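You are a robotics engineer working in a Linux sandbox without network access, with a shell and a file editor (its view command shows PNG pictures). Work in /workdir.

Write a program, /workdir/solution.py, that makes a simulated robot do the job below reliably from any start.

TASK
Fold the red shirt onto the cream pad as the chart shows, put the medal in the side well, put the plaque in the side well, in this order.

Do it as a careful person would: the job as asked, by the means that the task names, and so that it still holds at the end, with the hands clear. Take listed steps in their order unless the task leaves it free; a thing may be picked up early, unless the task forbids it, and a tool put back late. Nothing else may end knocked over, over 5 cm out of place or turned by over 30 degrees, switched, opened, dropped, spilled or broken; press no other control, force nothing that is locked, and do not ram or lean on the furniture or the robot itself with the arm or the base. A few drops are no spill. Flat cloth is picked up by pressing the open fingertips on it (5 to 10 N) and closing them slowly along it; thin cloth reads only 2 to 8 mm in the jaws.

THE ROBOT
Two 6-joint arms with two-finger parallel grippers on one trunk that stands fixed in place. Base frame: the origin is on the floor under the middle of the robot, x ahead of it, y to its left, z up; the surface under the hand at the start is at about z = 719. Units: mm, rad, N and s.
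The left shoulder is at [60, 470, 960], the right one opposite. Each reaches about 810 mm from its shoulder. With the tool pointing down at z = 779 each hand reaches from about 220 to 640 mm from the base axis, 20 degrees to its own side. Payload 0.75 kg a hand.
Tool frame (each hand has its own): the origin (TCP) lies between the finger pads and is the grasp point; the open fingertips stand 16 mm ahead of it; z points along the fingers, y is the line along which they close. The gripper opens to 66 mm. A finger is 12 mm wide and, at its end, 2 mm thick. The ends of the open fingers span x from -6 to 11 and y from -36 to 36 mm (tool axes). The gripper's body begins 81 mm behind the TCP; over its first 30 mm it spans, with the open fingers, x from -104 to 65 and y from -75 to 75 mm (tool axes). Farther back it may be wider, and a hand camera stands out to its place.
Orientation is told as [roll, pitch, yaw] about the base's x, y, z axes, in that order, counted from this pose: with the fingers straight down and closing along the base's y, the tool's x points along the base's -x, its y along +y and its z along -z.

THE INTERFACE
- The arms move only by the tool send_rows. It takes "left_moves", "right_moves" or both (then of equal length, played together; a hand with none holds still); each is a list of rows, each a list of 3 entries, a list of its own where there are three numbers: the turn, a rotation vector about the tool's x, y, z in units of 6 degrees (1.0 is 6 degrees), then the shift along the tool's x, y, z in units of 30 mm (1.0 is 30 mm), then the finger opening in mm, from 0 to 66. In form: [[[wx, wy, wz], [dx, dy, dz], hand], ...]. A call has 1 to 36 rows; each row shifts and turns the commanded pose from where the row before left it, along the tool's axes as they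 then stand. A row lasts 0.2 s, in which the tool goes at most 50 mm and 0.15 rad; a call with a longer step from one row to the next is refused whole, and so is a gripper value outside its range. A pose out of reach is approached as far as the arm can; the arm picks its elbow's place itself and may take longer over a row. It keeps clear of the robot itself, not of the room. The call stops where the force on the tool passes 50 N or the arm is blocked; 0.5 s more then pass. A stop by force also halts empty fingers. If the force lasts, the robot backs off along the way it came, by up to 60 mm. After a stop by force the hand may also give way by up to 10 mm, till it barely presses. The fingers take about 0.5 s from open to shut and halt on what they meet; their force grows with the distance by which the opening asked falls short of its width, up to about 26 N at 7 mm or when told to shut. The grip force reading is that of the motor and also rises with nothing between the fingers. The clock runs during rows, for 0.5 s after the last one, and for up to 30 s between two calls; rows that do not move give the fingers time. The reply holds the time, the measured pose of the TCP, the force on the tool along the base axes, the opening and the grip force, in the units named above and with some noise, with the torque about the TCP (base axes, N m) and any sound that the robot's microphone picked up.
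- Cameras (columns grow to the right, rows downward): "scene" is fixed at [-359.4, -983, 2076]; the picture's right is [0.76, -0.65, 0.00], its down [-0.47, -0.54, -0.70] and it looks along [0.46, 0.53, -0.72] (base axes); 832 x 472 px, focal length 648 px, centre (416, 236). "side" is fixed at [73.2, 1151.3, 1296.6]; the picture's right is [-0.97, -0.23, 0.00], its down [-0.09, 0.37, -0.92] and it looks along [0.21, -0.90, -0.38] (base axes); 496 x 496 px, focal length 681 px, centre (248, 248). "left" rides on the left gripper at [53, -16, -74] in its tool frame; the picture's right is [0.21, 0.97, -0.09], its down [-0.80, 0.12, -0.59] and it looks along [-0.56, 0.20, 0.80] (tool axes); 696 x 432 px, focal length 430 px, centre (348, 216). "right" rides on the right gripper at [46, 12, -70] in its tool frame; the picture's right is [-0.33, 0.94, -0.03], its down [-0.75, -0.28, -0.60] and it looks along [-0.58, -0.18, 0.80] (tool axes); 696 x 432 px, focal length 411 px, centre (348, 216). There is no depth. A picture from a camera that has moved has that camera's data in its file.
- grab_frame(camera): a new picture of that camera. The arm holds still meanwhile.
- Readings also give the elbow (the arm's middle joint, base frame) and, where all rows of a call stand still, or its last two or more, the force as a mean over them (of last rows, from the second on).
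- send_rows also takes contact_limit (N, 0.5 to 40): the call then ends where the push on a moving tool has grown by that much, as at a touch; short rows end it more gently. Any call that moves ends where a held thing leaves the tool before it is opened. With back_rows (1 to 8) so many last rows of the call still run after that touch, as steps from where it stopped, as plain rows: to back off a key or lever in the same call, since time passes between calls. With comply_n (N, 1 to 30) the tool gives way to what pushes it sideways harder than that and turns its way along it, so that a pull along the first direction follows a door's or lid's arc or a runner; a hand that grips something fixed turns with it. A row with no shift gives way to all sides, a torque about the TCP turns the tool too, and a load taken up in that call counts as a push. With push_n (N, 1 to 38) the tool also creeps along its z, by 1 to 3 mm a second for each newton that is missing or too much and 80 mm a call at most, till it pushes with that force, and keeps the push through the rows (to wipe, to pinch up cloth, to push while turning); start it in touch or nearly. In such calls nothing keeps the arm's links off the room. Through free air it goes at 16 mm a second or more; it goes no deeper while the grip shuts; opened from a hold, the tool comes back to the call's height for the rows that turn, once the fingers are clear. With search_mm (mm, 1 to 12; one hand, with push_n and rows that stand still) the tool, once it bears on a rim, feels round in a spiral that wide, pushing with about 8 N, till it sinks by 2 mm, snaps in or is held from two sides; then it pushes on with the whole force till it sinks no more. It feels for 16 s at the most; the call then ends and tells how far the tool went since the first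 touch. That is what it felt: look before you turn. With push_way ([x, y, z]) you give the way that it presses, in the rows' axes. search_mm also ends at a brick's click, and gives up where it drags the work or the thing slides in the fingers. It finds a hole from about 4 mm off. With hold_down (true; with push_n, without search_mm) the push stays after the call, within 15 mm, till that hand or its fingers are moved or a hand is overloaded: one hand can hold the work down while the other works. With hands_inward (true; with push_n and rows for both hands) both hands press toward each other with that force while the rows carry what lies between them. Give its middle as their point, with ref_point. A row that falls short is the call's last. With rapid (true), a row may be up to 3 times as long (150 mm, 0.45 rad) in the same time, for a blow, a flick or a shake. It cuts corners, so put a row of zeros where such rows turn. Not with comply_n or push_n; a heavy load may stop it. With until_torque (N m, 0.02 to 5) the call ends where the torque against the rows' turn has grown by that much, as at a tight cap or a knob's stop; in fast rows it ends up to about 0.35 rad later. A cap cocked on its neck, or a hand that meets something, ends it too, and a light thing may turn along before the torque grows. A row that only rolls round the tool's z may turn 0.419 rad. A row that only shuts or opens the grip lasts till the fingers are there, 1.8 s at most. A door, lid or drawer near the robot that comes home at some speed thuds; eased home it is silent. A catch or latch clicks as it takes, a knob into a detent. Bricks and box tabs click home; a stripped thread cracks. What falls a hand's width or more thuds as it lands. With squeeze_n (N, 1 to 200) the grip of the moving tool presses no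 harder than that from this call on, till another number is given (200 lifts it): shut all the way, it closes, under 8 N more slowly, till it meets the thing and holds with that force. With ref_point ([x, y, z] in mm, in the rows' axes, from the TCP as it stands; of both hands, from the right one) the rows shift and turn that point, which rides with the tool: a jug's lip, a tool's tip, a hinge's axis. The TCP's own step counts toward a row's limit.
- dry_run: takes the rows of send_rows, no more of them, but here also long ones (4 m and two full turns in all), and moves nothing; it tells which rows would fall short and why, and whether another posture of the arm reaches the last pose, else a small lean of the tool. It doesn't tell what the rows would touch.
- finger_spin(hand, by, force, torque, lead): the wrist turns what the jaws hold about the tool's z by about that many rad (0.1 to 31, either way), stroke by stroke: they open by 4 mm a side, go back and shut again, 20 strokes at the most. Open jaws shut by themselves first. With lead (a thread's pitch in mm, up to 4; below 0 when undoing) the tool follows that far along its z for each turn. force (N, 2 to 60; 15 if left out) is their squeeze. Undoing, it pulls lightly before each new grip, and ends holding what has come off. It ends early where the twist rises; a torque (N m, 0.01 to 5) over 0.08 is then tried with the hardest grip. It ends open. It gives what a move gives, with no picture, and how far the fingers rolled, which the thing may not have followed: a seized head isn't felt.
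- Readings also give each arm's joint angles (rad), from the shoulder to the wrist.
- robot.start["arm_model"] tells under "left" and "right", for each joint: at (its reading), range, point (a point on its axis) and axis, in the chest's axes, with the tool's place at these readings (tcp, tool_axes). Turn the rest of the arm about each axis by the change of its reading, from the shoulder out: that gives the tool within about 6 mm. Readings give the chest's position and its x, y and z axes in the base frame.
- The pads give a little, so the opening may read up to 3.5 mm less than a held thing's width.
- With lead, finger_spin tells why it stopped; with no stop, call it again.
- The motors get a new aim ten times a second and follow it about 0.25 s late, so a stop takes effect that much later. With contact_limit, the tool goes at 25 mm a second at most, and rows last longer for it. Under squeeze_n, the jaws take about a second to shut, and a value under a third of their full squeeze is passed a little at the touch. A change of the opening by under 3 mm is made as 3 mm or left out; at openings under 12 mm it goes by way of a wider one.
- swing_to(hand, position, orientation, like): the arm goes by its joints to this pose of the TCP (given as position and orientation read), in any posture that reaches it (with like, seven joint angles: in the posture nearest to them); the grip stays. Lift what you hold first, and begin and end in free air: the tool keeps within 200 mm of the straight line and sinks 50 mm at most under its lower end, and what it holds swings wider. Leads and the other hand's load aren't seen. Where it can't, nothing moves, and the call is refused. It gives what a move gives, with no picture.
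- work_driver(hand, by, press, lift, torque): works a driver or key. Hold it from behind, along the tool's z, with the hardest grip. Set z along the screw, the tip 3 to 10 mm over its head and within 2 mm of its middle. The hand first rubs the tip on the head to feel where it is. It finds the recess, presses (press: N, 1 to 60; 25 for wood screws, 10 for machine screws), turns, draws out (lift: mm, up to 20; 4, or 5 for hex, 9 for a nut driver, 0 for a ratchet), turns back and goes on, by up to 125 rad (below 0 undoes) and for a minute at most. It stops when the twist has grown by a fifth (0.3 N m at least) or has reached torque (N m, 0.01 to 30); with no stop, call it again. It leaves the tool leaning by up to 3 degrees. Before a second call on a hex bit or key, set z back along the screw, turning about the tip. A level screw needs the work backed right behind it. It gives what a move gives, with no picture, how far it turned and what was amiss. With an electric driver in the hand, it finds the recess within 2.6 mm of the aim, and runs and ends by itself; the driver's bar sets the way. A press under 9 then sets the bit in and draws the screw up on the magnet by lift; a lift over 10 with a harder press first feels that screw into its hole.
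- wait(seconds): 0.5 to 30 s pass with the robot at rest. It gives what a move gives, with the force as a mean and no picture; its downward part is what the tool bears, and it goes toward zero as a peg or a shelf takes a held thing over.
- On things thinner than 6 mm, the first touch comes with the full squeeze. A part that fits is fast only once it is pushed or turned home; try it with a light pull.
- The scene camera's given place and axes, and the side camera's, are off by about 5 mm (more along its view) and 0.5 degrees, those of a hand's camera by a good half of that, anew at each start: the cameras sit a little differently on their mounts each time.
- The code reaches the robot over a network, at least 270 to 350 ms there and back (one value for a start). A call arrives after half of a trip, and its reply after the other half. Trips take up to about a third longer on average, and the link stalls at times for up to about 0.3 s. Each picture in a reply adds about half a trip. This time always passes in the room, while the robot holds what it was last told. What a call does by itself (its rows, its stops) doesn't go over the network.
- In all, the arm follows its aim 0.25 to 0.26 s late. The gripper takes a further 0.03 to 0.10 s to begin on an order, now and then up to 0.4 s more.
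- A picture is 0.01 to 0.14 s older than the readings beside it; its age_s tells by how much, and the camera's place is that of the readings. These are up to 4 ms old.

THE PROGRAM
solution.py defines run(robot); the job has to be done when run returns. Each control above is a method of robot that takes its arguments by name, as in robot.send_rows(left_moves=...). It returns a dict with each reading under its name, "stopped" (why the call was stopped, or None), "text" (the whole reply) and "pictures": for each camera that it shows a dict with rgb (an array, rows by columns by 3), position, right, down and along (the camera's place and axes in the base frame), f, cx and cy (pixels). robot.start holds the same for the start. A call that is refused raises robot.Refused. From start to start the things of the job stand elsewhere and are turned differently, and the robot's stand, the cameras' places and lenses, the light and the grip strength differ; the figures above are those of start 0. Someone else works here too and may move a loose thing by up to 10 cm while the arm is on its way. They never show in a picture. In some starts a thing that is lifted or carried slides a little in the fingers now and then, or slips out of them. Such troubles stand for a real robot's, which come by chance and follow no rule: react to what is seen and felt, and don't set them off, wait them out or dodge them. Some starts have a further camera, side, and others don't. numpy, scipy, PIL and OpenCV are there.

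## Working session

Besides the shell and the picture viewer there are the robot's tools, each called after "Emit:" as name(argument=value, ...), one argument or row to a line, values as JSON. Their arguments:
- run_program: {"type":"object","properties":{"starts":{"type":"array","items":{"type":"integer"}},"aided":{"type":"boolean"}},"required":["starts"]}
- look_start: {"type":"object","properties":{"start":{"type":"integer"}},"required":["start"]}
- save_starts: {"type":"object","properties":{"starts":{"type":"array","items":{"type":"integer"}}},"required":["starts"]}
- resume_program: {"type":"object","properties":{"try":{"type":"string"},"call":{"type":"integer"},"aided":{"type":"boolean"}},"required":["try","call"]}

Start 0 reads:
t: 0.0
left_position: [347.4, 57.2, 963.3]
left_orientation: [0.019, 0.015, -0.005]
left_force: [-0.3, 0.2, 0.0]
left_torque: [0.01, -0.02, 0.02]
left_gripper_width: 66.1
left_grip_force: 0.0
left_joint angles: [0.962, 0.555, 0.0, 1.082, 0.002, 1.529, 0.955]
left_elbow: [178.9, 299.1, 1183.0]
right_position: [435.2, -296.4, 983.3]
right_orientation: [-0.009, 0.021, 0.002]
right_force: [0.3, -0.4, 0.6]
right_torque: [0.0, -0.02, -0.02]
right_gripper_width: 66.1
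right_grip_force: 0.1
right_joint angles: [0.433, 0.22, 0.0, 1.543, 0.002, 1.403, 0.429]
right_elbow: [171.8, -418.1, 1239.9]
chest position: [-0.1, 0.1, 960.1]
chest axes: [[1.0, 0.0, 0.0], [0.0, 1.0, 0.0], [0.0, 0.0, 1.0]]
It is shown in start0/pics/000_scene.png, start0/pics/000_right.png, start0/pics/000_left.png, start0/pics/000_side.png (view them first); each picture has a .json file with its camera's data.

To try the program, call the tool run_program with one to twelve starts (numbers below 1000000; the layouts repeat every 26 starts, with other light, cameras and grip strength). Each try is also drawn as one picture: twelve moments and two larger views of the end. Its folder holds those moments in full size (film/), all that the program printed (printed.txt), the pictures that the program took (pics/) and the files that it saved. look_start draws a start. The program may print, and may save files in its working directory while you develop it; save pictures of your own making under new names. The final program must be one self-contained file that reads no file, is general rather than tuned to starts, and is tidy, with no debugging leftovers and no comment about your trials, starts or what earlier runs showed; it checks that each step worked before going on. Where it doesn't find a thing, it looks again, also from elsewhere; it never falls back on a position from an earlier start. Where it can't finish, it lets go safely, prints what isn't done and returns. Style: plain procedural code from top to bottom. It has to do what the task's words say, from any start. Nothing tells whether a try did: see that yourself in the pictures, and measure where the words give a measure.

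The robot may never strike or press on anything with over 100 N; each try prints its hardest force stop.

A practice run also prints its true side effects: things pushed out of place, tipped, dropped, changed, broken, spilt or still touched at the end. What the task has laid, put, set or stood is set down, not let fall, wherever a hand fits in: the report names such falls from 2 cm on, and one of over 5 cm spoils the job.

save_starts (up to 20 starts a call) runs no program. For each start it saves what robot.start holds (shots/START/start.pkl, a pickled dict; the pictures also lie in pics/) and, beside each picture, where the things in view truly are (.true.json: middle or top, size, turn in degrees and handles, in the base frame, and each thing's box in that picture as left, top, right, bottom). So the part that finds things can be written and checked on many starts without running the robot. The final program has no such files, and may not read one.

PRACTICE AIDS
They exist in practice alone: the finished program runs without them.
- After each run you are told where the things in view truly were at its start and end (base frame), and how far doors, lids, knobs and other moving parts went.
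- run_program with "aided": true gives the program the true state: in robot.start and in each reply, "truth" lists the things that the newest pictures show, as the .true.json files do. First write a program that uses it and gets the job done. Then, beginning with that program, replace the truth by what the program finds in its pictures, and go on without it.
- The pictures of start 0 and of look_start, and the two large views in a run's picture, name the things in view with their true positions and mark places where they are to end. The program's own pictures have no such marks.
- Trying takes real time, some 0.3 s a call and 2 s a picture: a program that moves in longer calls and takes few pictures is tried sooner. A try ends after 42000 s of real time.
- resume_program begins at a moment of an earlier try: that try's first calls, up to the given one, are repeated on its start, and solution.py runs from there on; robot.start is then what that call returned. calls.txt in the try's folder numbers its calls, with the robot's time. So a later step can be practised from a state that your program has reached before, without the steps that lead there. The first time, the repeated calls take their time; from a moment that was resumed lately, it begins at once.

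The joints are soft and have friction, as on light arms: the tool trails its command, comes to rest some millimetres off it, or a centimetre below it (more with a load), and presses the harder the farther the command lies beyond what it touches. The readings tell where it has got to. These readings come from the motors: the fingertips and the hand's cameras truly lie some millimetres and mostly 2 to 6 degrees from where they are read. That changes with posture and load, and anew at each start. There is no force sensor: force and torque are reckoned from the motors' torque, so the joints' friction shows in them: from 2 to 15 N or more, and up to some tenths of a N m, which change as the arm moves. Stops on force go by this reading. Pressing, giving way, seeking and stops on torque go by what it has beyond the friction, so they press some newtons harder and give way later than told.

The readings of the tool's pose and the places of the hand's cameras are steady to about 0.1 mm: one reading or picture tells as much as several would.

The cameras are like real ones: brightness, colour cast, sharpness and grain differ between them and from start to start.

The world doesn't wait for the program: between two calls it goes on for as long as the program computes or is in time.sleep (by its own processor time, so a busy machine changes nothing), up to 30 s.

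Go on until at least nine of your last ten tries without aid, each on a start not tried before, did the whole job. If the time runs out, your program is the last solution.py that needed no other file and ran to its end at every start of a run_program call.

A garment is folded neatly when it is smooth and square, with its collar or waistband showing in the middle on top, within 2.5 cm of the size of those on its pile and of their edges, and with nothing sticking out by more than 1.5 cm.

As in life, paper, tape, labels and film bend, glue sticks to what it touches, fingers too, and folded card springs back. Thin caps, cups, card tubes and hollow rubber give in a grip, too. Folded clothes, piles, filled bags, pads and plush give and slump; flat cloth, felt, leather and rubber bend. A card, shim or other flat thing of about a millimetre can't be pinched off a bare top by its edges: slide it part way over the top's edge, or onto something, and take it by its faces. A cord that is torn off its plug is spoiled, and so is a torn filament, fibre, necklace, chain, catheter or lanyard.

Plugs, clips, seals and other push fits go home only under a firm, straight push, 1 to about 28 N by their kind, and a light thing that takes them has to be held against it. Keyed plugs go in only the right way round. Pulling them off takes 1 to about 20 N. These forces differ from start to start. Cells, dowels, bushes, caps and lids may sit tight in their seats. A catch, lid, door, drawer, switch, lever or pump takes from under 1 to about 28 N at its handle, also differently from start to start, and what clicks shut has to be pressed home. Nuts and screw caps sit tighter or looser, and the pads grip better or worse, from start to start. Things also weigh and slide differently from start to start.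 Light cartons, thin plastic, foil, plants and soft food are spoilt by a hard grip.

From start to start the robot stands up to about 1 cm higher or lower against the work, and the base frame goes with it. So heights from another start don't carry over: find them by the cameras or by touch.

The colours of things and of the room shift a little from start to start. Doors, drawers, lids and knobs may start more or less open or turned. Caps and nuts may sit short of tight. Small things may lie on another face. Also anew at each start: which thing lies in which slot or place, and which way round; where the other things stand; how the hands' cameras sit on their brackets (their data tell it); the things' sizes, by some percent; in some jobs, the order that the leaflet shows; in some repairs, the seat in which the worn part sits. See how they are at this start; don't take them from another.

```bash
cd /workdir; ls -laR . | head -50; cat start0/pics/*.json; nproc; free -g
```

```text
.:
total 16
drwxr-xr-x  4 agent agent 4096 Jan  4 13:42 .
drwxr-xr-x 22 root  root  4096 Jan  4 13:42 ..
drwxr-xr-x  2 agent agent 4096 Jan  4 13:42 pics
drwxr-xr-x  3 agent agent 4096 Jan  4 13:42 start0

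./pics:
total 8
drwxr-xr-x 2 agent agent 4096 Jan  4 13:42 .
drwxr-xr-x 4 agent agent 4096 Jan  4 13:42 ..

./start0:
total 12
drwxr-xr-x 3 agent agent 4096 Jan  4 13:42 .
drwxr-xr-x 4 agent agent 4096 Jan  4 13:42 ..
drwxr-xr-x 2 agent agent 4096 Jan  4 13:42 pics

./start0/pics:
total 1708
drwxr-xr-x 2 agent agent   4096 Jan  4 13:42 .
drwxr-xr-x 3 agent agent   4096 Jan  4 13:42 ..
-rw-r--r-- 1 agent agent    189 Jan  1  1970 000_left.json
-rw-r--r-- 1 agent agent 368660 Jan  1  1970 000_left.png
-rw-r--r-- 1 agent agent    196 Jan  1  1970 000_right.json
-rw-r--r-- 1 agent agent 305688 Jan  1  1970 000_right.png
-rw-r--r-- 1 agent agent    197 Jan  1  1970 000_scene.json
-rw-r--r-- 1 agent agent 649681 Jan  1  1970 000_scene.png
-rw-r--r-- 1 agent agent    196 Jan  1  1970 000_side.json
-rw-r--r-- 1 agent agent 390303 Jan  1  1970 000_side.png
{"position": [294.4, 38.5, 1039.5], "right": [-0.2071, 0.972, 0.111], "down": [0.807, 0.1056, 0.581], "along": [0.553, 0.2099, -0.8063], "f": 430.1, "cx": 348.0, "cy": 216.0, "age_s": 0.02}{"position": [390.1, -283.5, 1053.8], "right": [0.3283, 0.9445, 0.014], "down": [0.761, -0.2733, 0.5884], "along": [0.5595, -0.1825, -0.8084], "f": 411.4, "cx": 348.0, "cy": 216.0, "age_s": 0.038}{"position": [-359.4, -983.0, 2076.0], "right": [0.7559, -0.6547, 0.0], "down": [-0.4698, -0.5424, -0.6964], "along": [0.456, 0.5264, -0.7176], "f": 648.4, "cx": 416.0, "cy": 236.0, "age_s": 0.101}{"position": [73.2, 1151.3, 1296.6], "right": [-0.9731, -0.2305, 0.0], "down": [-0.0887, 0.3743, -0.923], "along": [0.2127, -0.8982, -0.3847], "f": 681.4, "cx": 248.0, "cy": 248.0, "age_s": 0.049}2
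               total        used        free      shared  buff/cache   available
Mem:               3           0           3           0           0           3
Swap:              0           0           0
```

View /workdir/start0/pics/000_scene.png

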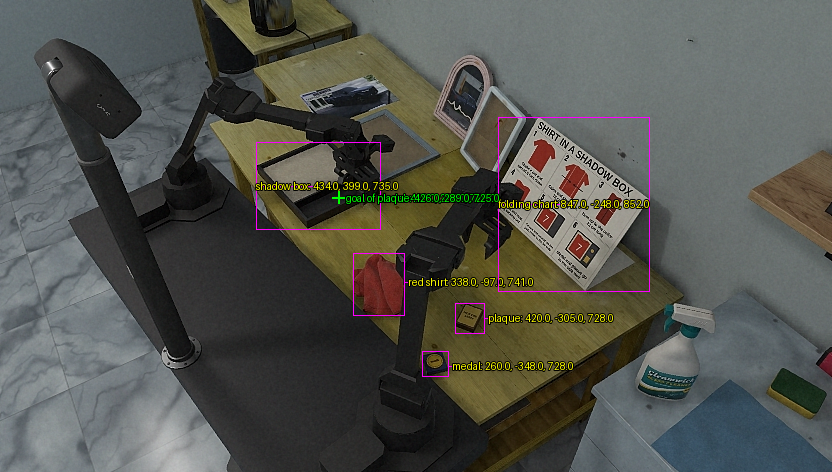

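View /workdir/start0/pics/000_right.png

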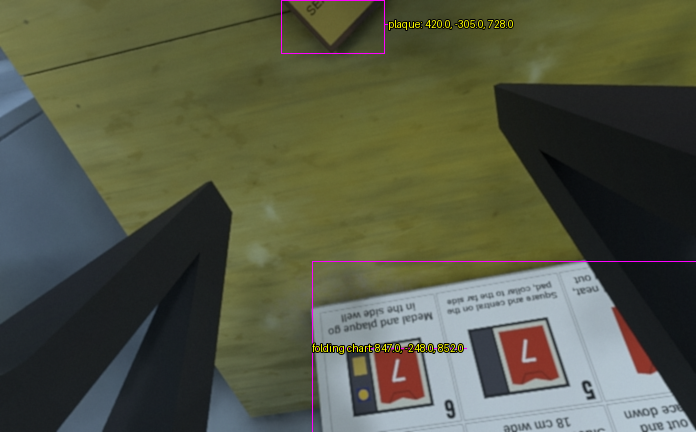

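View /workdir/start0/pics/000_left.png

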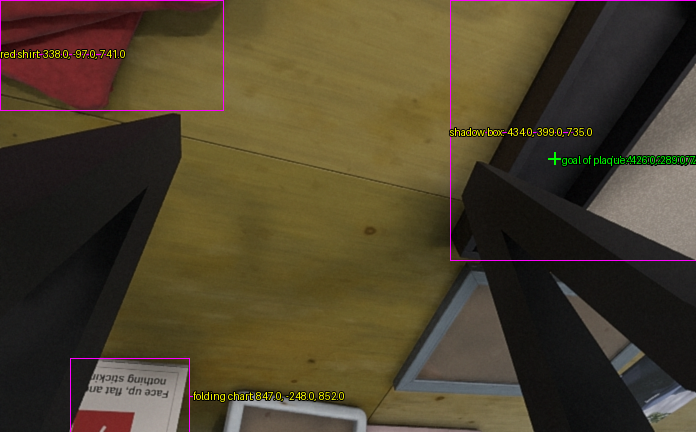

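View /workdir/start0/pics/000_side.png

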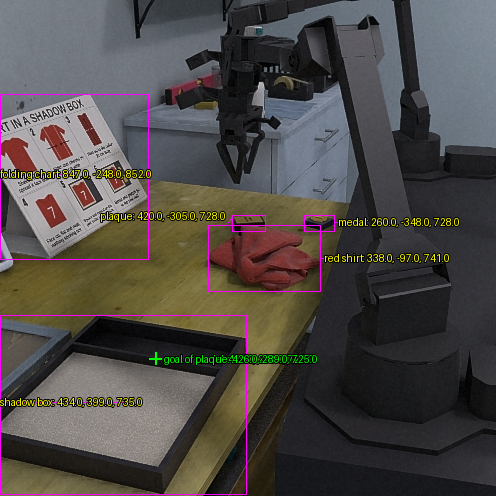

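Emit:
save_starts(
  starts=[0,1,2,3,4,5,6,7,8,9,10,11,12],
)

```text
shots/0: start.pkl, pics/000_scene.true.json, pics/000_right.true.json, pics/000_left.true.json, pics/000_side.true.json
shots/1: start.pkl, pics/000_scene.true.json, pics/000_right.true.json, pics/000_left.true.json, pics/000_side.true.json
shots/2: start.pkl, pics/000_scene.true.json, pics/000_right.true.json, pics/000_left.true.json, pics/000_side.true.json
shots/3: start.pkl, pics/000_scene.true.json, pics/000_right.true.json, pics/000_left.true.json, pics/000_side.true.json
shots/4: start.pkl, pics/000_scene.true.json, pics/000_right.true.json, pics/000_left.true.json, pics/000_side.true.json
shots/5: start.pkl, pics/000_scene.true.json, pics/000_right.true.json, pics/000_left.true.json, pics/000_side.true.json
shots/6: start.pkl, pics/000_scene.true.json, pics/000_right.true.json, pics/000_left.true.json, pics/000_side.true.json
shots/7: start.pkl, pics/000_scene.true.json, pics/000_right.true.json, pics/000_left.true.json, pics/000_side.true.json
shots/8: start.pkl, pics/000_scene.true.json, pics/000_right.true.json, pics/000_left.true.json, pics/000_side.true.json
shots/9: start.pkl, pics/000_scene.true.json, pics/000_right.true.json, pics/000_left.true.json, pics/000_side.true.json
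shots/10: start.pkl, pics/000_scene.true.json, pics/000_right.true.json, pics/000_left.true.json, pics/000_side.true.json
shots/11: start.pkl, pics/000_scene.true.json, pics/000_right.true.json, pics/000_left.true.json, pics/000_side.true.json
shots/12: start.pkl, pics/000_scene.true.json, pics/000_right.true.json, pics/000_left.true.json, pics/000_side.true.json
```

```bash
cd /workdir; ls -R shots/0; cat shots/0/pics/000_scene.true.json; echo; python3 -c "
import pickle
d=pickle.load(open('shots/0/start.pkl','rb'))
for k,v in d.items():
    if k!='pictures': print(k,':',v)
print({k:list(v.keys()) for k,v in d['pictures'].items()})
"; python3 --version; pip list 2>/dev/null
```

```text
shots/0:
pics
start.pkl

shots/0/pics:
000_left.json
000_left.png
000_left.true.json
000_right.json
000_right.png
000_right.true.json
000_scene.json
000_scene.png
000_scene.true.json
000_side.json
000_side.png
000_side.true.json
{"time_s": 0.0, "things": [{"name": "red shirt", "centre": [338.0, -97.0, 741.0], "corners": [[446.0, -73.0, 729.0], [290.0, 23.0, 724.0], [226.0, -107.0, 734.0], [335.0, -192.0, 735.0]], "top_z": 784.0, "own_corners": [[286.0, -117.0, 722.0], [342.0, -92.0, 721.0], [366.0, -161.0, 720.0], [302.0, 21.0, 721.0]], "lies_open": 0.22, "neck": [386.0, -65.0, 721.0], "box": [353, 253, 404, 315]}, {"name": "medal", "centre": [260.0, -348.0, 728.0], "size": [53.0, 53.0, 18.0], "yaw": -116.0, "tilt": 0, "foot_top_z": [719.0, 737.0], "box": [422, 351, 448, 376]}, {"name": "side well", "top": [426.0, 289.0, 725.0], "size": [76.0, 238.0], "yaw": -94.0}, {"name": "plaque", "centre": [420.0, -305.0, 728.0], "size": [53.0, 71.0, 18.0], "yaw": 114.0, "tilt": 0, "foot_top_z": [719.0, 737.0], "box": [455, 303, 484, 333]}, {"name": "shadow box", "centre": [434.0, 399.0, 735.0], "size":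 [319.0, 260.0, 32.0], "yaw": -94.0, "tilt": 0, "foot_top_z": [719.0, 751.0], "box": [256, 142, 380, 229]}, {"name": "folding chart", "centre": [847.0, -248.0, 852.0], "size": [420.0, 193.0, 265.0], "yaw": -98.0, "tilt": 0, "foot_top_z": [719.0, 984.0], "box": [498, 117, 649, 291]}]}
stopped : None
text : t: 0.0
left_position: [347.4, 57.2, 963.3]
left_orientation: [0.019, 0.015, -0.005]
left_force: [-0.3, 0.2, 0.0]
left_torque: [0.01, -0.02, 0.02]
left_gripper_width: 66.1
left_grip_force: 0.0
left_joint angles: [0.962, 0.555, 0.0, 1.082, 0.002, 1.529, 0.955]
left_elbow: [178.9, 299.1, 1183.0]
right_position: [435.2, -296.4, 983.3]
right_orientation: [-0.009, 0.021, 0.002]
right_force: [0.3, -0.4, 0.6]
right_torque: [0.0, -0.02, -0.02]
right_gripper_width: 66.1
right_grip_force: 0.1
right_joint angles: [0.433, 0.22, 0.0, 1.543, 0.002, 1.403, 0.429]
right_elbow: [171.8, -418.1, 1239.9]
chest position: [-0.1, 0.1, 960.1]
chest axes: [[1.0, 0.0, 0.0], [0.0, 1.0, 0.0], [0.0, 0.0, 1.0]]
t : 0.0
left_position : [347.4, 57.2, 963.3]
left_orientation : [0.019, 0.015, -0.005]
left_force : [-0.3, 0.2, 0.0]
left_torque : [0.01, -0.02, 0.02]
left_gripper_width : 66.1
left_grip_force : 0.0
left_joint angles : [0.962, 0.555, 0.0, 1.082, 0.002, 1.529, 0.955]
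left_elbow : [178.9, 299.1, 1183.0]
right_position : [435.2, -296.4, 983.3]
right_orientation : [-0.009, 0.021, 0.002]
right_force : [0.3, -0.4, 0.6]
right_torque : [0.0, -0.02, -0.02]
right_gripper_width : 66.1
right_grip_force : 0.1
right_joint angles : [0.433, 0.22, 0.0, 1.543, 0.002, 1.403, 0.429]
right_elbow : [171.8, -418.1, 1239.9]
chest position : [-0.1, 0.1, 960.1]
chest axes : [[1.0, 0.0, 0.0], [0.0, 1.0, 0.0], [0.0, 0.0, 1.0]]
arm_model : {'left': {'at': [0.96203, 0.55554, 0.0, 1.08298, 0.00175, 1.52804, 0.95522], 'range': [[-3.05433, 3.05433], [-1.81514, 1.22173], [0.0, 0.0], [0.03491, 3.10669], [-3.05433, 3.05433], [-1.8326, 2.19911], [-3.05433, 3.05433]], 'point': [[60.0, 470.0, -48.0], [60.0, 470.0, 0.0], [60.0, 470.0, 0.0], [179.4, 298.7, 223.5], [293.5, 135.0, 209.9], [350.6, 53.1, 203.2], [348.9, 55.2, 98.5]], 'axis': [[0.0, 0.0, -1.0], [0.8204, 0.5718, 0.0], [0.0, 0.0, 0.0], [0.8204, 0.5718, 0.0], [-0.5705, 0.8185, 0.0677], [0.8203, 0.5719, -0.0017], [0.0157, -0.0195, 0.9997]], 'slides': [False, False, False, False, False, False, False], 'tcp': [347.5, 57.0, 3.5], 'tool_axes': [[-0.9999, 0.0058, 0.015], [0.0061, 0.9998, 0.0194], [-0.0149, 0.0195, -0.9997]]}, 'right': {'at': [0.43249, 0.21921, 0.0, 1.54217, 0.00105, 1.40377, 0.42953], 'range': [[-3.05433, 3.05433], [-1.81514, 1.22173], [0.0, 0.0], [0.03491, 3.10669], [-3.05433, 3.05433], [-1.8326, 2.19911], [-3.05433, 3.05433]], 'point': [[60.0, -470.0, -48.1], [60.0, -470.0, 0.0], [60.0, -470.0, 0.0], [172.0, -418.3, 279.9], [350.3, -336.0, 242.0], [439.5, -294.8, 223.0], [437.2, -295.7, 118.3]], 'axis': [[0.0, 0.0, 1.0], [-0.4192, 0.9079, 0.0], [0.0, 0.0, 0.0], [-0.4192, 0.9079, 0.0], [0.8914, 0.4116, -0.1895], [-0.419, 0.908, 0.001], [-0.0219, -0.009, -0.9997]], 'slides': [False, False, False, False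, False, False, False], 'tcp': [435.1, -296.6, 23.3], 'tool_axes': [[-0.9998, -0.0019, 0.0211], [-0.0021, 1.0, -0.0089], [-0.0211, -0.009, -0.9997]]}}
{'scene': ['position', 'right', 'down', 'along', 'f', 'cx', 'cy', 'age_s', 'rgb'], 'right': ['position', 'right', 'down', 'along', 'f', 'cx', 'cy', 'age_s', 'rgb'], 'left': ['position', 'right', 'down', 'along', 'f', 'cx', 'cy', 'age_s', 'rgb'], 'side': ['position', 'right', 'down', 'along', 'f', 'cx', 'cy', 'age_s', 'rgb']}
Python 3.13.15
```

Emit:
save_starts(
  starts=[13,14,15,16,17,18,19,20,21,22,23,24,25],
)

```text
shots/13: start.pkl, pics/000_scene.true.json, pics/000_right.true.json, pics/000_left.true.json, pics/000_side.true.json
shots/14: start.pkl, pics/000_scene.true.json, pics/000_right.true.json, pics/000_left.true.json, pics/000_side.true.json
shots/15: start.pkl, pics/000_scene.true.json, pics/000_right.true.json, pics/000_left.true.json, pics/000_side.true.json
shots/16: start.pkl, pics/000_scene.true.json, pics/000_right.true.json, pics/000_left.true.json, pics/000_side.true.json
shots/17: start.pkl, pics/000_scene.true.json, pics/000_right.true.json, pics/000_left.true.json, pics/000_side.true.json
shots/18: start.pkl, pics/000_scene.true.json, pics/000_right.true.json, pics/000_left.true.json, pics/000_side.true.json
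shots/19: start.pkl, pics/000_scene.true.json, pics/000_right.true.json, pics/000_left.true.json, pics/000_side.true.json
shots/20: start.pkl, pics/000_scene.true.json, pics/000_right.true.json, pics/000_left.true.json, pics/000_side.true.json
shots/21: start.pkl, pics/000_scene.true.json, pics/000_right.true.json, pics/000_left.true.json, pics/000_side.true.json
shots/22: start.pkl, pics/000_scene.true.json, pics/000_right.true.json, pics/000_left.true.json, pics/000_side.true.json
shots/23: start.pkl, pics/000_scene.true.json, pics/000_right.true.json, pics/000_left.true.json, pics/000_side.true.json
shots/24: start.pkl, pics/000_scene.true.json, pics/000_right.true.json, pics/000_left.true.json, pics/000_side.true.json
shots/25: start.pkl, pics/000_scene.true.json, pics/000_right.true.json, pics/000_left.true.json, pics/000_side.true.json
```

```bash
cd /workdir; mkdir -p tmp; cat > tmp/mont.py <<'E'
import pickle, json, numpy as np, cv2
ims=[]
for s in range(26):
    d=pickle.load(open(f'shots/{s}/start.pkl','rb'))
    p=d['pictures']
    print(s,{k:(v['rgb'].shape[:2],round(v['f'])) for k,v in p.items()}, p['scene']['position'], p.get('side',{}).get('position'), d['left_position'], d['right_position'],d['chest position'])
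    t=json.load(open(f'shots/{s}/pics/000_scene.true.json'))
    for th in t['things']:
        print('    ',th['name'],th.get('centre',th.get('top')),th.get('size'),th.get('yaw'),th.get('lies_open'),th.get('top_z'),th.get('foot_top_z'))
    im=p['scene']['rgb'][:,:,::-1].copy()
    im=cv2.resize(im,(832,472))
    cv2.putText(im,str(s),(10,30),0,1,(0,255,255),2)
    ims.append(im)
for k in range(0,26,6):
    g=ims[k:k+6]
    while len(g)<6: g.append(np.zeros_like(g[0]))
    cv2.imwrite(f'tmp/m{k//6}.png',np.vstack([np.hstack(g[i:i+2]) for i in (0,2,4)]))
E
python3 tmp/mont.py; python3 -c "
import numpy, scipy, cv2, PIL; print(numpy.__version__, scipy.__version__, cv2.__version__, PIL.__version__)
import importlib
for m in ['mujoco','torch','numba','matplotlib','sklearn','skimage','jax']:
    try: importlib.import_module(m); print(m,'yes')
    except Exception as e: print(m,'no')
"; which gcc g++ cc clang
```

```text
0 {'scene': ((472, 832), 648), 'right': ((432, 696), 411), 'left': ((432, 696), 430), 'side': ((496, 496), 681)} [-359.4 -983.  2076. ] [  73.2 1151.3 1296.6] [347.4, 57.2, 963.3] [435.2, -296.4, 983.3] [-0.1, 0.1, 960.1]
     red shirt [338.0, -97.0, 741.0] None None 0.22 784.0 None
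     medal [260.0, -348.0, 728.0] [53.0, 53.0, 18.0] -116.0 None None [719.0, 737.0]
     side well [426.0, 289.0, 725.0] [76.0, 238.0] -94.0 None None None
     plaque [420.0, -305.0, 728.0] [53.0, 71.0, 18.0] 114.0 None None [719.0, 737.0]
     shadow box [434.0, 399.0, 735.0] [319.0, 260.0, 32.0] -94.0 None None [719.0, 751.0]
     folding chart [847.0, -248.0, 852.0] [420.0, 193.0, 265.0] -98.0 None None [719.0, 984.0]
1 {'scene': ((472, 832), 517), 'right': ((432, 696), 382), 'left': ((432, 696), 394), 'side': ((496, 496), 681)} [ 321.6 -720.1 1499.9] [ -63.7 1546.1 1492. ] [342.6, 85.4, 1017.6] [408.6, -269.1, 1049.5] [0.1, -0.0, 960.1]
     red shirt [354.0, -26.0, 742.0] None None 0.22 785.0 None
     medal [426.0, -229.0, 730.0] [55.0, 55.0, 20.0] -90.0 None None [720.0, 739.0]
     side well [427.0, 333.0, 726.0] [76.0, 238.0] -92.0 None None None
     plaque [267.0, -283.0, 729.0] [52.0, 70.0, 18.0] 63.0 None None [720.0, 738.0]
2 {'scene': ((472, 832), 576), 'right': ((432, 696), 344), 'left': ((432, 696), 349), 'side': ((496, 496), 681)} [ 452.1  826.  1391.9] [ 112.8 1577.9 1460.8] [331.4, 123.1, 1026.4] [373.8, -185.3, 985.9] [-0.0, -0.0, 959.8]
     red shirt [407.0, -23.0, 748.0] None None 0.22 791.0 None
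     medal [433.0, -235.0, 735.0] [49.0, 49.0, 18.0] -121.0 None None [726.0, 744.0]
     side well [485.0, 293.0, 732.0] [76.0, 238.0] -101.0 None None None
     plaque [283.0, -255.0, 734.0] [52.0, 70.0, 17.0] 167.0 None None [726.0, 743.0]
     shadow box [506.0, 402.0, 742.0] [319.0, 260.0, 32.0] -101.0 None None [726.0, 758.0]
3 {'scene': ((472, 832), 624), 'right': ((432, 696), 434), 'left': ((432, 696), 362), 'side': ((496, 496), 681)} [ 393.3 -912.4 1411.2] [   32.  -1721.4  1235.8] [351.5, 0.2, 949.4] [290.2, -375.7, 1036.2] [0.1, -0.1, 960.1]
     red shirt [361.0, -196.0, 749.0] None None 0.22 792.0 None
     medal [348.0, -421.0, 736.0] [50.0, 50.0, 18.0] -106.0 None None [727.0, 745.0]
     side well [385.0, 168.0, 733.0] [76.0, 238.0] -92.0 None None None
     plaque [464.0, -389.0, 736.0] [55.0, 74.0, 18.0] -51.0 None None [727.0, 745.0]
     shadow box [389.0, 278.0, 743.0] [319.0, 260.0, 32.0] -92.0 None None [727.0, 759.0]
     pad [391.0, 321.0, 741.0] None None None 745.0 None
4 {'scene': ((472, 832), 458), 'right': ((432, 696), 380), 'left': ((432, 696), 406), 'side': ((496, 496), 338)} [ -28.8  406.2 1639.2] [ 411.7 -950.6 1086.6] [351.6, 27.5, 1012.0] [392.6, -344.1, 1007.1] [-0.2, -0.0, 960.0]
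     red shirt [380.0, 11.0, 743.0] None None 0.22 786.0 None
     medal [336.0, -367.0, 730.0] [51.0, 51.0, 18.0] -87.0 None None [721.0, 739.0]
     side well [343.0, 331.0, 727.0] [76.0, 238.0] -86.0 None None None
     plaque [427.0, -358.0, 730.0] [49.0, 66.0, 18.0] -157.0 None None [721.0, 739.0]
5 {'scene': ((472, 832), 648), 'right': ((432, 696), 427), 'left': ((432, 696), 359), 'side': ((496, 496), 546)} [ -800.  -1133.   2298.2] [ 329.9  934.9 1157.2] [330.1, 124.6, 985.0] [309.7, -169.8, 1045.5] [-0.1, 0.0, 959.8]
     red shirt [400.0, 58.0, 735.0] None None 0.22 778.0 None
     medal [268.0, -232.0, 723.0] [50.0, 50.0, 20.0] -74.0 None None [713.0, 733.0]
     side well [491.0, 334.0, 719.0] [76.0, 238.0] -103.0 None None None
     plaque [396.0, -284.0, 722.0] [51.0, 68.0, 18.0] -86.0 None None [713.0, 732.0]
6 {'scene': ((472, 832), 648), 'right': ((432, 696), 430), 'left': ((432, 696), 365), 'side': ((496, 496), 512)} [-498.9  729.  2238.9] [  574.2 -1110.7  1271.3] [366.2, 200.2, 998.0] [358.5, -677.9, 1063.6] [0.1, -0.0, 959.9]
     red shirt [445.0, 117.0, 748.0] None None 0.22 791.0 None
     medal [609.0, -136.0, 736.0] [50.0, 50.0, 20.0] -73.0 None None [726.0, 746.0]
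     side well [348.0, 410.0, 732.0] [76.0, 238.0] -85.0 None None None
     plaque [501.0, -168.0, 734.0] [55.0, 74.0, 16.0] 25.0 None None [726.0, 742.0]
     shadow box [339.0, 520.0, 742.0] [319.0, 260.0, 32.0] -85.0 None None [726.0, 758.0]
     pad [336.0, 563.0, 740.0] None None None 743.0 None
7 {'scene': ((472, 832), 524), 'right': ((432, 696), 382), 'left': ((432, 696), 386), 'side': ((496, 496), 681)} [ 162.4  897.3 1436.4] [ 261.9 1417.  1118.4] [384.9, 289.2, 1034.4] [279.0, -70.4, 1027.1] [0.0, 0.1, 959.9]
     red shirt [350.0, 160.0, 738.0] None None 0.22 781.0 None
     medal [244.0, -200.0, 726.0] [54.0, 54.0, 19.0] -119.0 None None [716.0, 735.0]
     side well [393.0, 459.0, 722.0] [76.0, 238.0] -99.0 None None None
     plaque [400.0, -154.0, 725.0] [51.0, 68.0, 18.0] 161.0 None None [716.0, 734.0]
     shadow box [411.0, 568.0, 732.0] [319.0, 260.0, 32.0] -99.0 None None [716.0, 748.0]
     pad [418.0, 611.0, 730.0] None None None 733.0 None
8 {'scene': ((472, 832), 584), 'right': ((432, 696), 410), 'left': ((432, 696), 376), 'side': ((496, 496), 590)} [ 331.8 -776.5 1423.7] [ 170.9  964.8 1080. ] [322.2, 146.4, 1014.8] [308.1, -173.7, 1076.2] [-0.2, -0.1, 960.0]
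     red shirt [399.0, -20.0, 746.0] None None 0.22 789.0 None
     medal [324.0, -254.0, 735.0] [51.0, 51.0, 21.0] -107.0 None None [725.0, 745.0]
     side well [395.0, 351.0, 730.0] [76.0, 238.0] -89.0 None None None
     plaque [437.0, -257.0, 733.0] [53.0, 72.0, 17.0] -157.0 None None [725.0, 742.0]
     shadow box [392.0, 461.0, 740.0] [319.0, 260.0, 32.0] -89.0 None None [724.0, 756.0]
9 {'scene': ((472, 832), 648), 'right': ((432, 696), 364), 'left': ((432, 696), 368), 'side': ((496, 496), 681)} [ 352.6 -792.4 1444.6] [-209.9 1391.2 1490. ] [346.8, 64.5, 982.5] [369.9, -192.9, 1031.1] [0.0, -0.0, 960.2]
     red shirt [448.0, 23.0, 733.0] None None 0.22 776.0 None
     medal [394.0, -269.0, 721.0] [56.0, 56.0, 20.0] -99.0 None None [711.0, 730.0]
     side well [452.0, 256.0, 717.0] [76.0, 238.0] -86.0 None None None
     plaque [561.0, -321.0, 719.0] [50.0, 67.0, 17.0] 158.0 None None [711.0, 728.0]
     shadow box [443.0, 366.0, 727.0] [319.0, 260.0, 32.0] -86.0 None None [711.0, 743.0]
     pad [440.0, 409.0, 725.0] None None None 728.0 None
10 {'scene': ((472, 832), 535), 'right': ((432, 696), 426), 'left': ((432, 696), 376), 'side': ((496, 496), 609)} [ 517.4 -678.6 1449. ] [  30.6  931.1 1161.4] [369.7, 195.0, 984.3] [340.4, -88.9, 972.2] [-0.1, -0.1, 959.9]
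     red shirt [467.0, 54.0, 734.0] None None 0.22 777.0 None
     medal [409.0, -233.0, 723.0] [51.0, 51.0, 21.0] -64.0 None None [712.0, 733.0]
     side well [412.0, 411.0, 718.0] [76.0, 238.0] -70.0 None None None
     plaque [588.0, -181.0, 721.0] [55.0, 74.0, 16.0] 99.0 None None [712.0, 729.0]
     shadow box [374.0, 514.0, 728.0] [319.0, 260.0, 32.0] -70.0 None None [712.0, 744.0]
     pad [359.0, 555.0, 726.0] None None None 730.0 None
11 {'scene': ((472, 832), 517), 'right': ((432, 696), 400), 'left': ((432, 696), 423), 'side': ((496, 496), 405)} [ 227.   688.8 1490.5] [   6.9 -808.8 1200.3] [280.6, 71.1, 1070.4] [421.4, -264.0, 1026.0] [0.2, 0.2, 959.8]
     red shirt [326.0, -104.0, 743.0] None None 0.22 786.0 None
     medal [304.0, -270.0, 731.0] [53.0, 53.0, 20.0] -99.0 None None [721.0, 741.0]
     side well [435.0, 284.0, 727.0] [76.0, 238.0] -97.0 None None None
     plaque [424.0, -330.0, 729.0] [48.0, 65.0, 16.0] 145.0 None None [721.0, 737.0]
12 {'scene': ((472, 832), 648), 'right': ((432, 696), 405), 'left': ((432, 696), 381), 'side': ((496, 496), 681)} [ 388.6 1123.3 1632.8] [ 280.3 1691.2 1293.6] [368.6, 198.0, 1036.5] [368.0, -197.2, 1021.3] [0.0, 0.1, 960.1]
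     red shirt [414.0, 35.0, 749.0] None None 0.22 792.0 None
     medal [425.0, -251.0, 736.0] [53.0, 53.0, 18.0] -93.0 None None [728.0, 745.0]
     side well [476.0, 341.0, 734.0] [76.0, 238.0] -100.0 None None None
     plaque [254.0, -218.0, 736.0] [49.0, 65.0, 18.0] -84.0 None None [728.0, 745.0]
     shadow box [495.0, 450.0, 744.0] [319.0, 260.0, 32.0] -100.0 None None [728.0, 760.0]
     pad [502.0, 492.0, 742.0] None None None 745.0 None
13 {'scene': ((472, 832), 557), 'right': ((432, 696), 357), 'left': ((432, 696), 427), 'side': ((496, 496), 566)} [ 172.3  739.8 1412.1] [ -202.2 -1002.8  1387.2] [280.3, 71.3, 1066.5] [402.9, -282.7, 967.5] [-0.0, -0.1, 960.0]
     red shirt [410.0, -79.0, 743.0] None None 0.22 786.0 None
     medal [380.0, -294.0, 731.0] [55.0, 55.0, 19.0] -61.0 None None [722.0, 740.0]
     side well [365.0, 305.0, 728.0] [76.0, 238.0] -81.0 None None None
     plaque [498.0, -309.0, 731.0] [56.0, 75.0, 18.0] 19.0 None None [722.0, 740.0]
14 {'scene': ((472, 832), 648), 'right': ((432, 696), 428), 'left': ((432, 696), 372), 'side': ((496, 496), 624)} [-839.8 1126.1 2335.2] [  241.  -1270.   1352.5] [351.8, 25.8, 1015.4] [456.3, -379.2, 1041.5] [0.0, 0.0, 960.1]
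     red shirt [363.0, -75.0, 742.0] None None 0.22 785.0 None
     medal [281.0, -328.0, 729.0] [51.0, 51.0, 19.0] -106.0 None None [720.0, 739.0]
     side well [342.0, 272.0, 726.0] [76.0, 238.0] -87.0 None None None
     plaque [407.0, -362.0, 728.0] [54.0, 73.0, 17.0] -106.0 None None [720.0, 737.0]
     spray bottle trigger [537.0, -803.0, 1085.0] None None None None None
     spray bottle [573.0, -799.0, 995.0] [111.0, 58.0, 270.0] 7.0 None None [860.0, 1130.0]
     shadow box [337.0, 382.0, 736.0] [319.0, 260.0, 32.0] -87.0 None None [720.0, 752.0]
15 {'scene': ((472, 832), 617), 'right': ((432, 696), 362), 'left': ((432, 696), 395), 'side': ((496, 496), 469)} [  78.8  663.4 1899.9] [ 355.8  855.6 1076.4] [409.3, 77.3, 954.8] [450.7, -389.3, 1017.6] [0.1, -0.1, 959.8]
     red shirt [347.0, -97.0, 732.0] None None 0.22 775.0 None
     medal [306.0, -320.0, 720.0] [50.0, 50.0, 19.0] -64.0 None None [710.0, 729.0]
     side well [366.0, 268.0, 716.0] [76.0, 238.0] -99.0 None None None
     plaque [422.0, -371.0, 718.0] [53.0, 72.0, 17.0] 28.0 None None [710.0, 727.0]
     shadow box [384.0, 377.0, 726.0] [319.0, 260.0, 32.0] -99.0 None None [710.0, 742.0]
     pad [391.0, 419.0, 724.0] None None None 728.0 None
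     spray bottle [614.0, -792.0, 985.0] [111.0, 58.0, 270.0] 7.0 None None [850.0, 1120.0]
16 {'scene': ((472, 832), 648), 'right': ((432, 696), 398), 'left': ((432, 696), 424), 'side': ((496, 496), 643)} [  49.6  967.8 2267.1] [ 120.5  821.6 1271.7] [343.4, 81.9, 1006.3] [373.8, -185.8, 996.4] [-0.1, 0.1, 960.2]
     red shirt [462.0, 2.0, 749.0] None None 0.22 792.0 None
     medal [363.0, -279.0, 737.0] [51.0, 51.0, 20.0] -119.0 None None [727.0, 747.0]
     side well [475.0, 309.0, 733.0] [76.0, 238.0] -95.0 None None None
     plaque [519.0, -271.0, 736.0] [51.0, 68.0, 18.0] -77.0 None None [727.0, 745.0]
17 {'scene': ((472, 832), 648), 'right': ((432, 696), 347), 'left': ((432, 696), 401), 'side': ((496, 496), 681)} [ 381.3 -995.9 1542.2] [  -41.5 -1408.9  1164.6] [330.7, 123.9, 1002.5] [330.9, -712.2, 1055.3] [0.0, -0.1, 960.1]
     red shirt [491.0, 34.0, 747.0] None None 0.22 790.0 None
     medal [444.0, -271.0, 736.0] [54.0, 54.0, 20.0] -47.0 None None [725.0, 746.0]
     side well [402.0, 383.0, 731.0] [76.0, 238.0] -73.0 None None None
     plaque [649.0, -212.0, 734.0] [49.0, 66.0, 18.0] 84.0 None None [725.0, 743.0]
18 {'scene': ((472, 832), 648), 'right': ((432, 696), 421), 'left': ((432, 696), 437), 'side': ((496, 496), 681)} [ -167.1 -1114.6  2288.8] [ 192.5 1143.7 1248.8] [323.9, 143.0, 1013.8] [313.8, -730.1, 1061.3] [-0.1, -0.1, 960.0]
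     red shirt [459.0, 51.0, 742.0] None None 0.22 785.0 None
     medal [453.0, -220.0, 729.0] [56.0, 56.0, 18.0] -133.0 None None [720.0, 738.0]
     side well [437.0, 300.0, 726.0] [76.0, 238.0] -82.0 None None None
     plaque [556.0, -277.0, 729.0] [51.0, 68.0, 17.0] 9.0 None None [720.0, 737.0]
     shadow box [422.0, 410.0, 736.0] [319.0, 260.0, 32.0] -82.0 None None [720.0, 752.0]
     pad [416.0, 453.0, 734.0] None None None 737.0 None
19 {'scene': ((472, 832), 643), 'right': ((432, 696), 355), 'left': ((432, 696), 347), 'side': ((496, 496), 582)} [ -27.9  601.2 1982.3] [ -124.7 -1153.4  1405.9] [343.9, 79.7, 999.7] [348.3, -229.7, 1040.6] [-0.1, -0.0, 960.1]
     red shirt [385.0, -39.0, 743.0] None None 0.22 786.0 None
     medal [324.0, -362.0, 732.0] [55.0, 55.0, 21.0] -65.0 None None [722.0, 742.0]
     side well [375.0, 255.0, 728.0] [76.0, 238.0] -79.0 None None None
     plaque [514.0, -314.0, 730.0] [53.0, 72.0, 17.0] 79.0 None None [722.0, 739.0]
     shadow box [353.0, 363.0, 738.0] [319.0, 260.0, 32.0] -79.0 None None [722.0, 754.0]
     pad [344.0, 405.0, 736.0] None None None 739.0 None
20 {'scene': ((472, 832), 648), 'right': ((432, 696), 405), 'left': ((432, 696), 363), 'side': ((496, 496), 596)} [ 389.4  793.7 1854.3] [ 203.2  803.2 1074.2] [288.2, 13.7, 1049.7] [312.5, -328.6, 1013.5] [-0.1, -0.2, 960.0]
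     red shirt [392.0, -164.0, 735.0] None None 0.22 778.0 None
     medal [351.0, -366.0, 722.0] [53.0, 53.0, 18.0] -94.0 None None [713.0, 731.0]
     side well [519.0, 235.0, 719.0] [76.0, 238.0] -101.0 None None None
     plaque [482.0, -394.0, 721.0] [56.0, 76.0, 16.0] 78.0 None None [713.0, 729.0]
21 {'scene': ((472, 832), 430), 'right': ((432, 696), 422), 'left': ((432, 696), 385), 'side': ((496, 496), 558)} [ 388.   456.8 1656.6] [ -28.9 -874.2 1250.8] [286.2, -28.8, 945.7] [343.5, -380.6, 1013.6] [-0.0, -0.2, 960.0]
     red shirt [364.0, -192.0, 746.0] None None 0.22 789.0 None
     medal [275.0, -448.0, 734.0] [56.0, 56.0, 20.0] -125.0 None None [724.0, 744.0]
     side well [423.0, 246.0, 730.0] [76.0, 238.0] -100.0 None None None
     plaque [399.0, -482.0, 732.0] [49.0, 66.0, 16.0] -171.0 None None [724.0, 740.0]
22 {'scene': ((472, 832), 576), 'right': ((432, 696), 395), 'left': ((432, 696), 406), 'side': ((496, 496), 589)} [ 234.  -839.4 1446.9] [ 272.1  703.9 1264.1] [288.5, -8.4, 1038.2] [351.3, -329.5, 1079.4] [0.1, 0.0, 960.1]
     red shirt [394.0, -115.0, 747.0] None None 0.22 790.0 None
     medal [222.0, -353.0, 735.0] [48.0, 48.0, 18.0] -83.0 None None [725.0, 744.0]
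     side well [433.0, 174.0, 731.0] [76.0, 238.0] -95.0 None None None
     plaque [333.0, -424.0, 735.0] [55.0, 75.0, 18.0] 118.0 None None [725.0, 744.0]
     shadow box [442.0, 284.0, 741.0] [319.0, 260.0, 32.0] -95.0 None None [725.0, 757.0]
23 {'scene': ((472, 832), 648), 'right': ((432, 696), 353), 'left': ((432, 696), 357), 'side': ((496, 496), 578)} [-452.1  617.9 2151.3] [  340.2 -1244.7  1207.1] [280.8, 70.4, 1060.0] [344.8, -236.2, 1033.7] [0.0, -0.0, 959.9]
     red shirt [425.0, -92.0, 740.0] None None 0.22 783.0 None
     medal [405.0, -309.0, 728.0] [52.0, 52.0, 18.0] -74.0 None None [719.0, 737.0]
     side well [394.0, 248.0, 725.0] [76.0, 238.0] -77.0 None None None
     plaque [514.0, -296.0, 727.0] [49.0, 66.0, 16.0] -66.0 None None [719.0, 735.0]
     shadow box [370.0, 356.0, 735.0] [319.0, 260.0, 32.0] -77.0 None None [719.0, 751.0]
24 {'scene': ((472, 832), 528), 'right': ((432, 696), 384), 'left': ((432, 696), 368), 'side': ((496, 496), 360)} [ 364.4  711.3 1537.8] [ 325.6 -834.  1250.3] [344.8, 78.4, 1026.0] [370.9, -190.3, 966.7] [-0.0, 0.0, 960.1]
     red shirt [517.0, 45.0, 735.0] None None 0.22 778.0 None
     medal [389.0, -242.0, 722.0] [48.0, 48.0, 18.0] -114.0 None None [713.0, 731.0]
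     side well [562.0, 307.0, 719.0] [76.0, 238.0] -93.0 None None None
     plaque [538.0, -277.0, 722.0] [52.0, 70.0, 16.0] -96.0 None None [713.0, 730.0]
25 {'scene': ((472, 832), 512), 'right': ((432, 696), 384), 'left': ((432, 696), 354), 'side': ((496, 496), 681)} [ 349.5  734.3 1441.6] [  -59.3 -1143.   1248.8] [286.7, 33.1, 1062.2] [377.2, -304.4, 1033.2] [0.1, -0.1, 959.9]
     red shirt [360.0, -56.0, 742.0] None None 0.22 785.0 None
     medal [331.0, -306.0, 730.0] [54.0, 54.0, 20.0] -104.0 None None [720.0, 740.0]
     side well [437.0, 274.0, 726.0] [76.0, 238.0] -108.0 None None None
     plaque [408.0, -311.0, 729.0] [56.0, 76.0, 18.0] 161.0 None None [720.0, 737.0]
2.3.5 1.16.1 4.12.0 12.3.0
mujoco yes
torch no
numba no
matplotlib no
sklearn no
skimage no
jax nowhich: no gcc in (/usr/local/sbin:/usr/local/bin:/usr/sbin:/usr/bin:/sbin:/bin)
which: no g++ in (/usr/local/sbin:/usr/local/bin:/usr/sbin:/usr/bin:/sbin:/bin)
which: no cc in (/usr/local/sbin:/usr/local/bin:/usr/sbin:/usr/bin:/sbin:/bin)
which: no clang in (/usr/local/sbin:/usr/local/bin:/usr/sbin:/usr/bin:/sbin:/bin)
```

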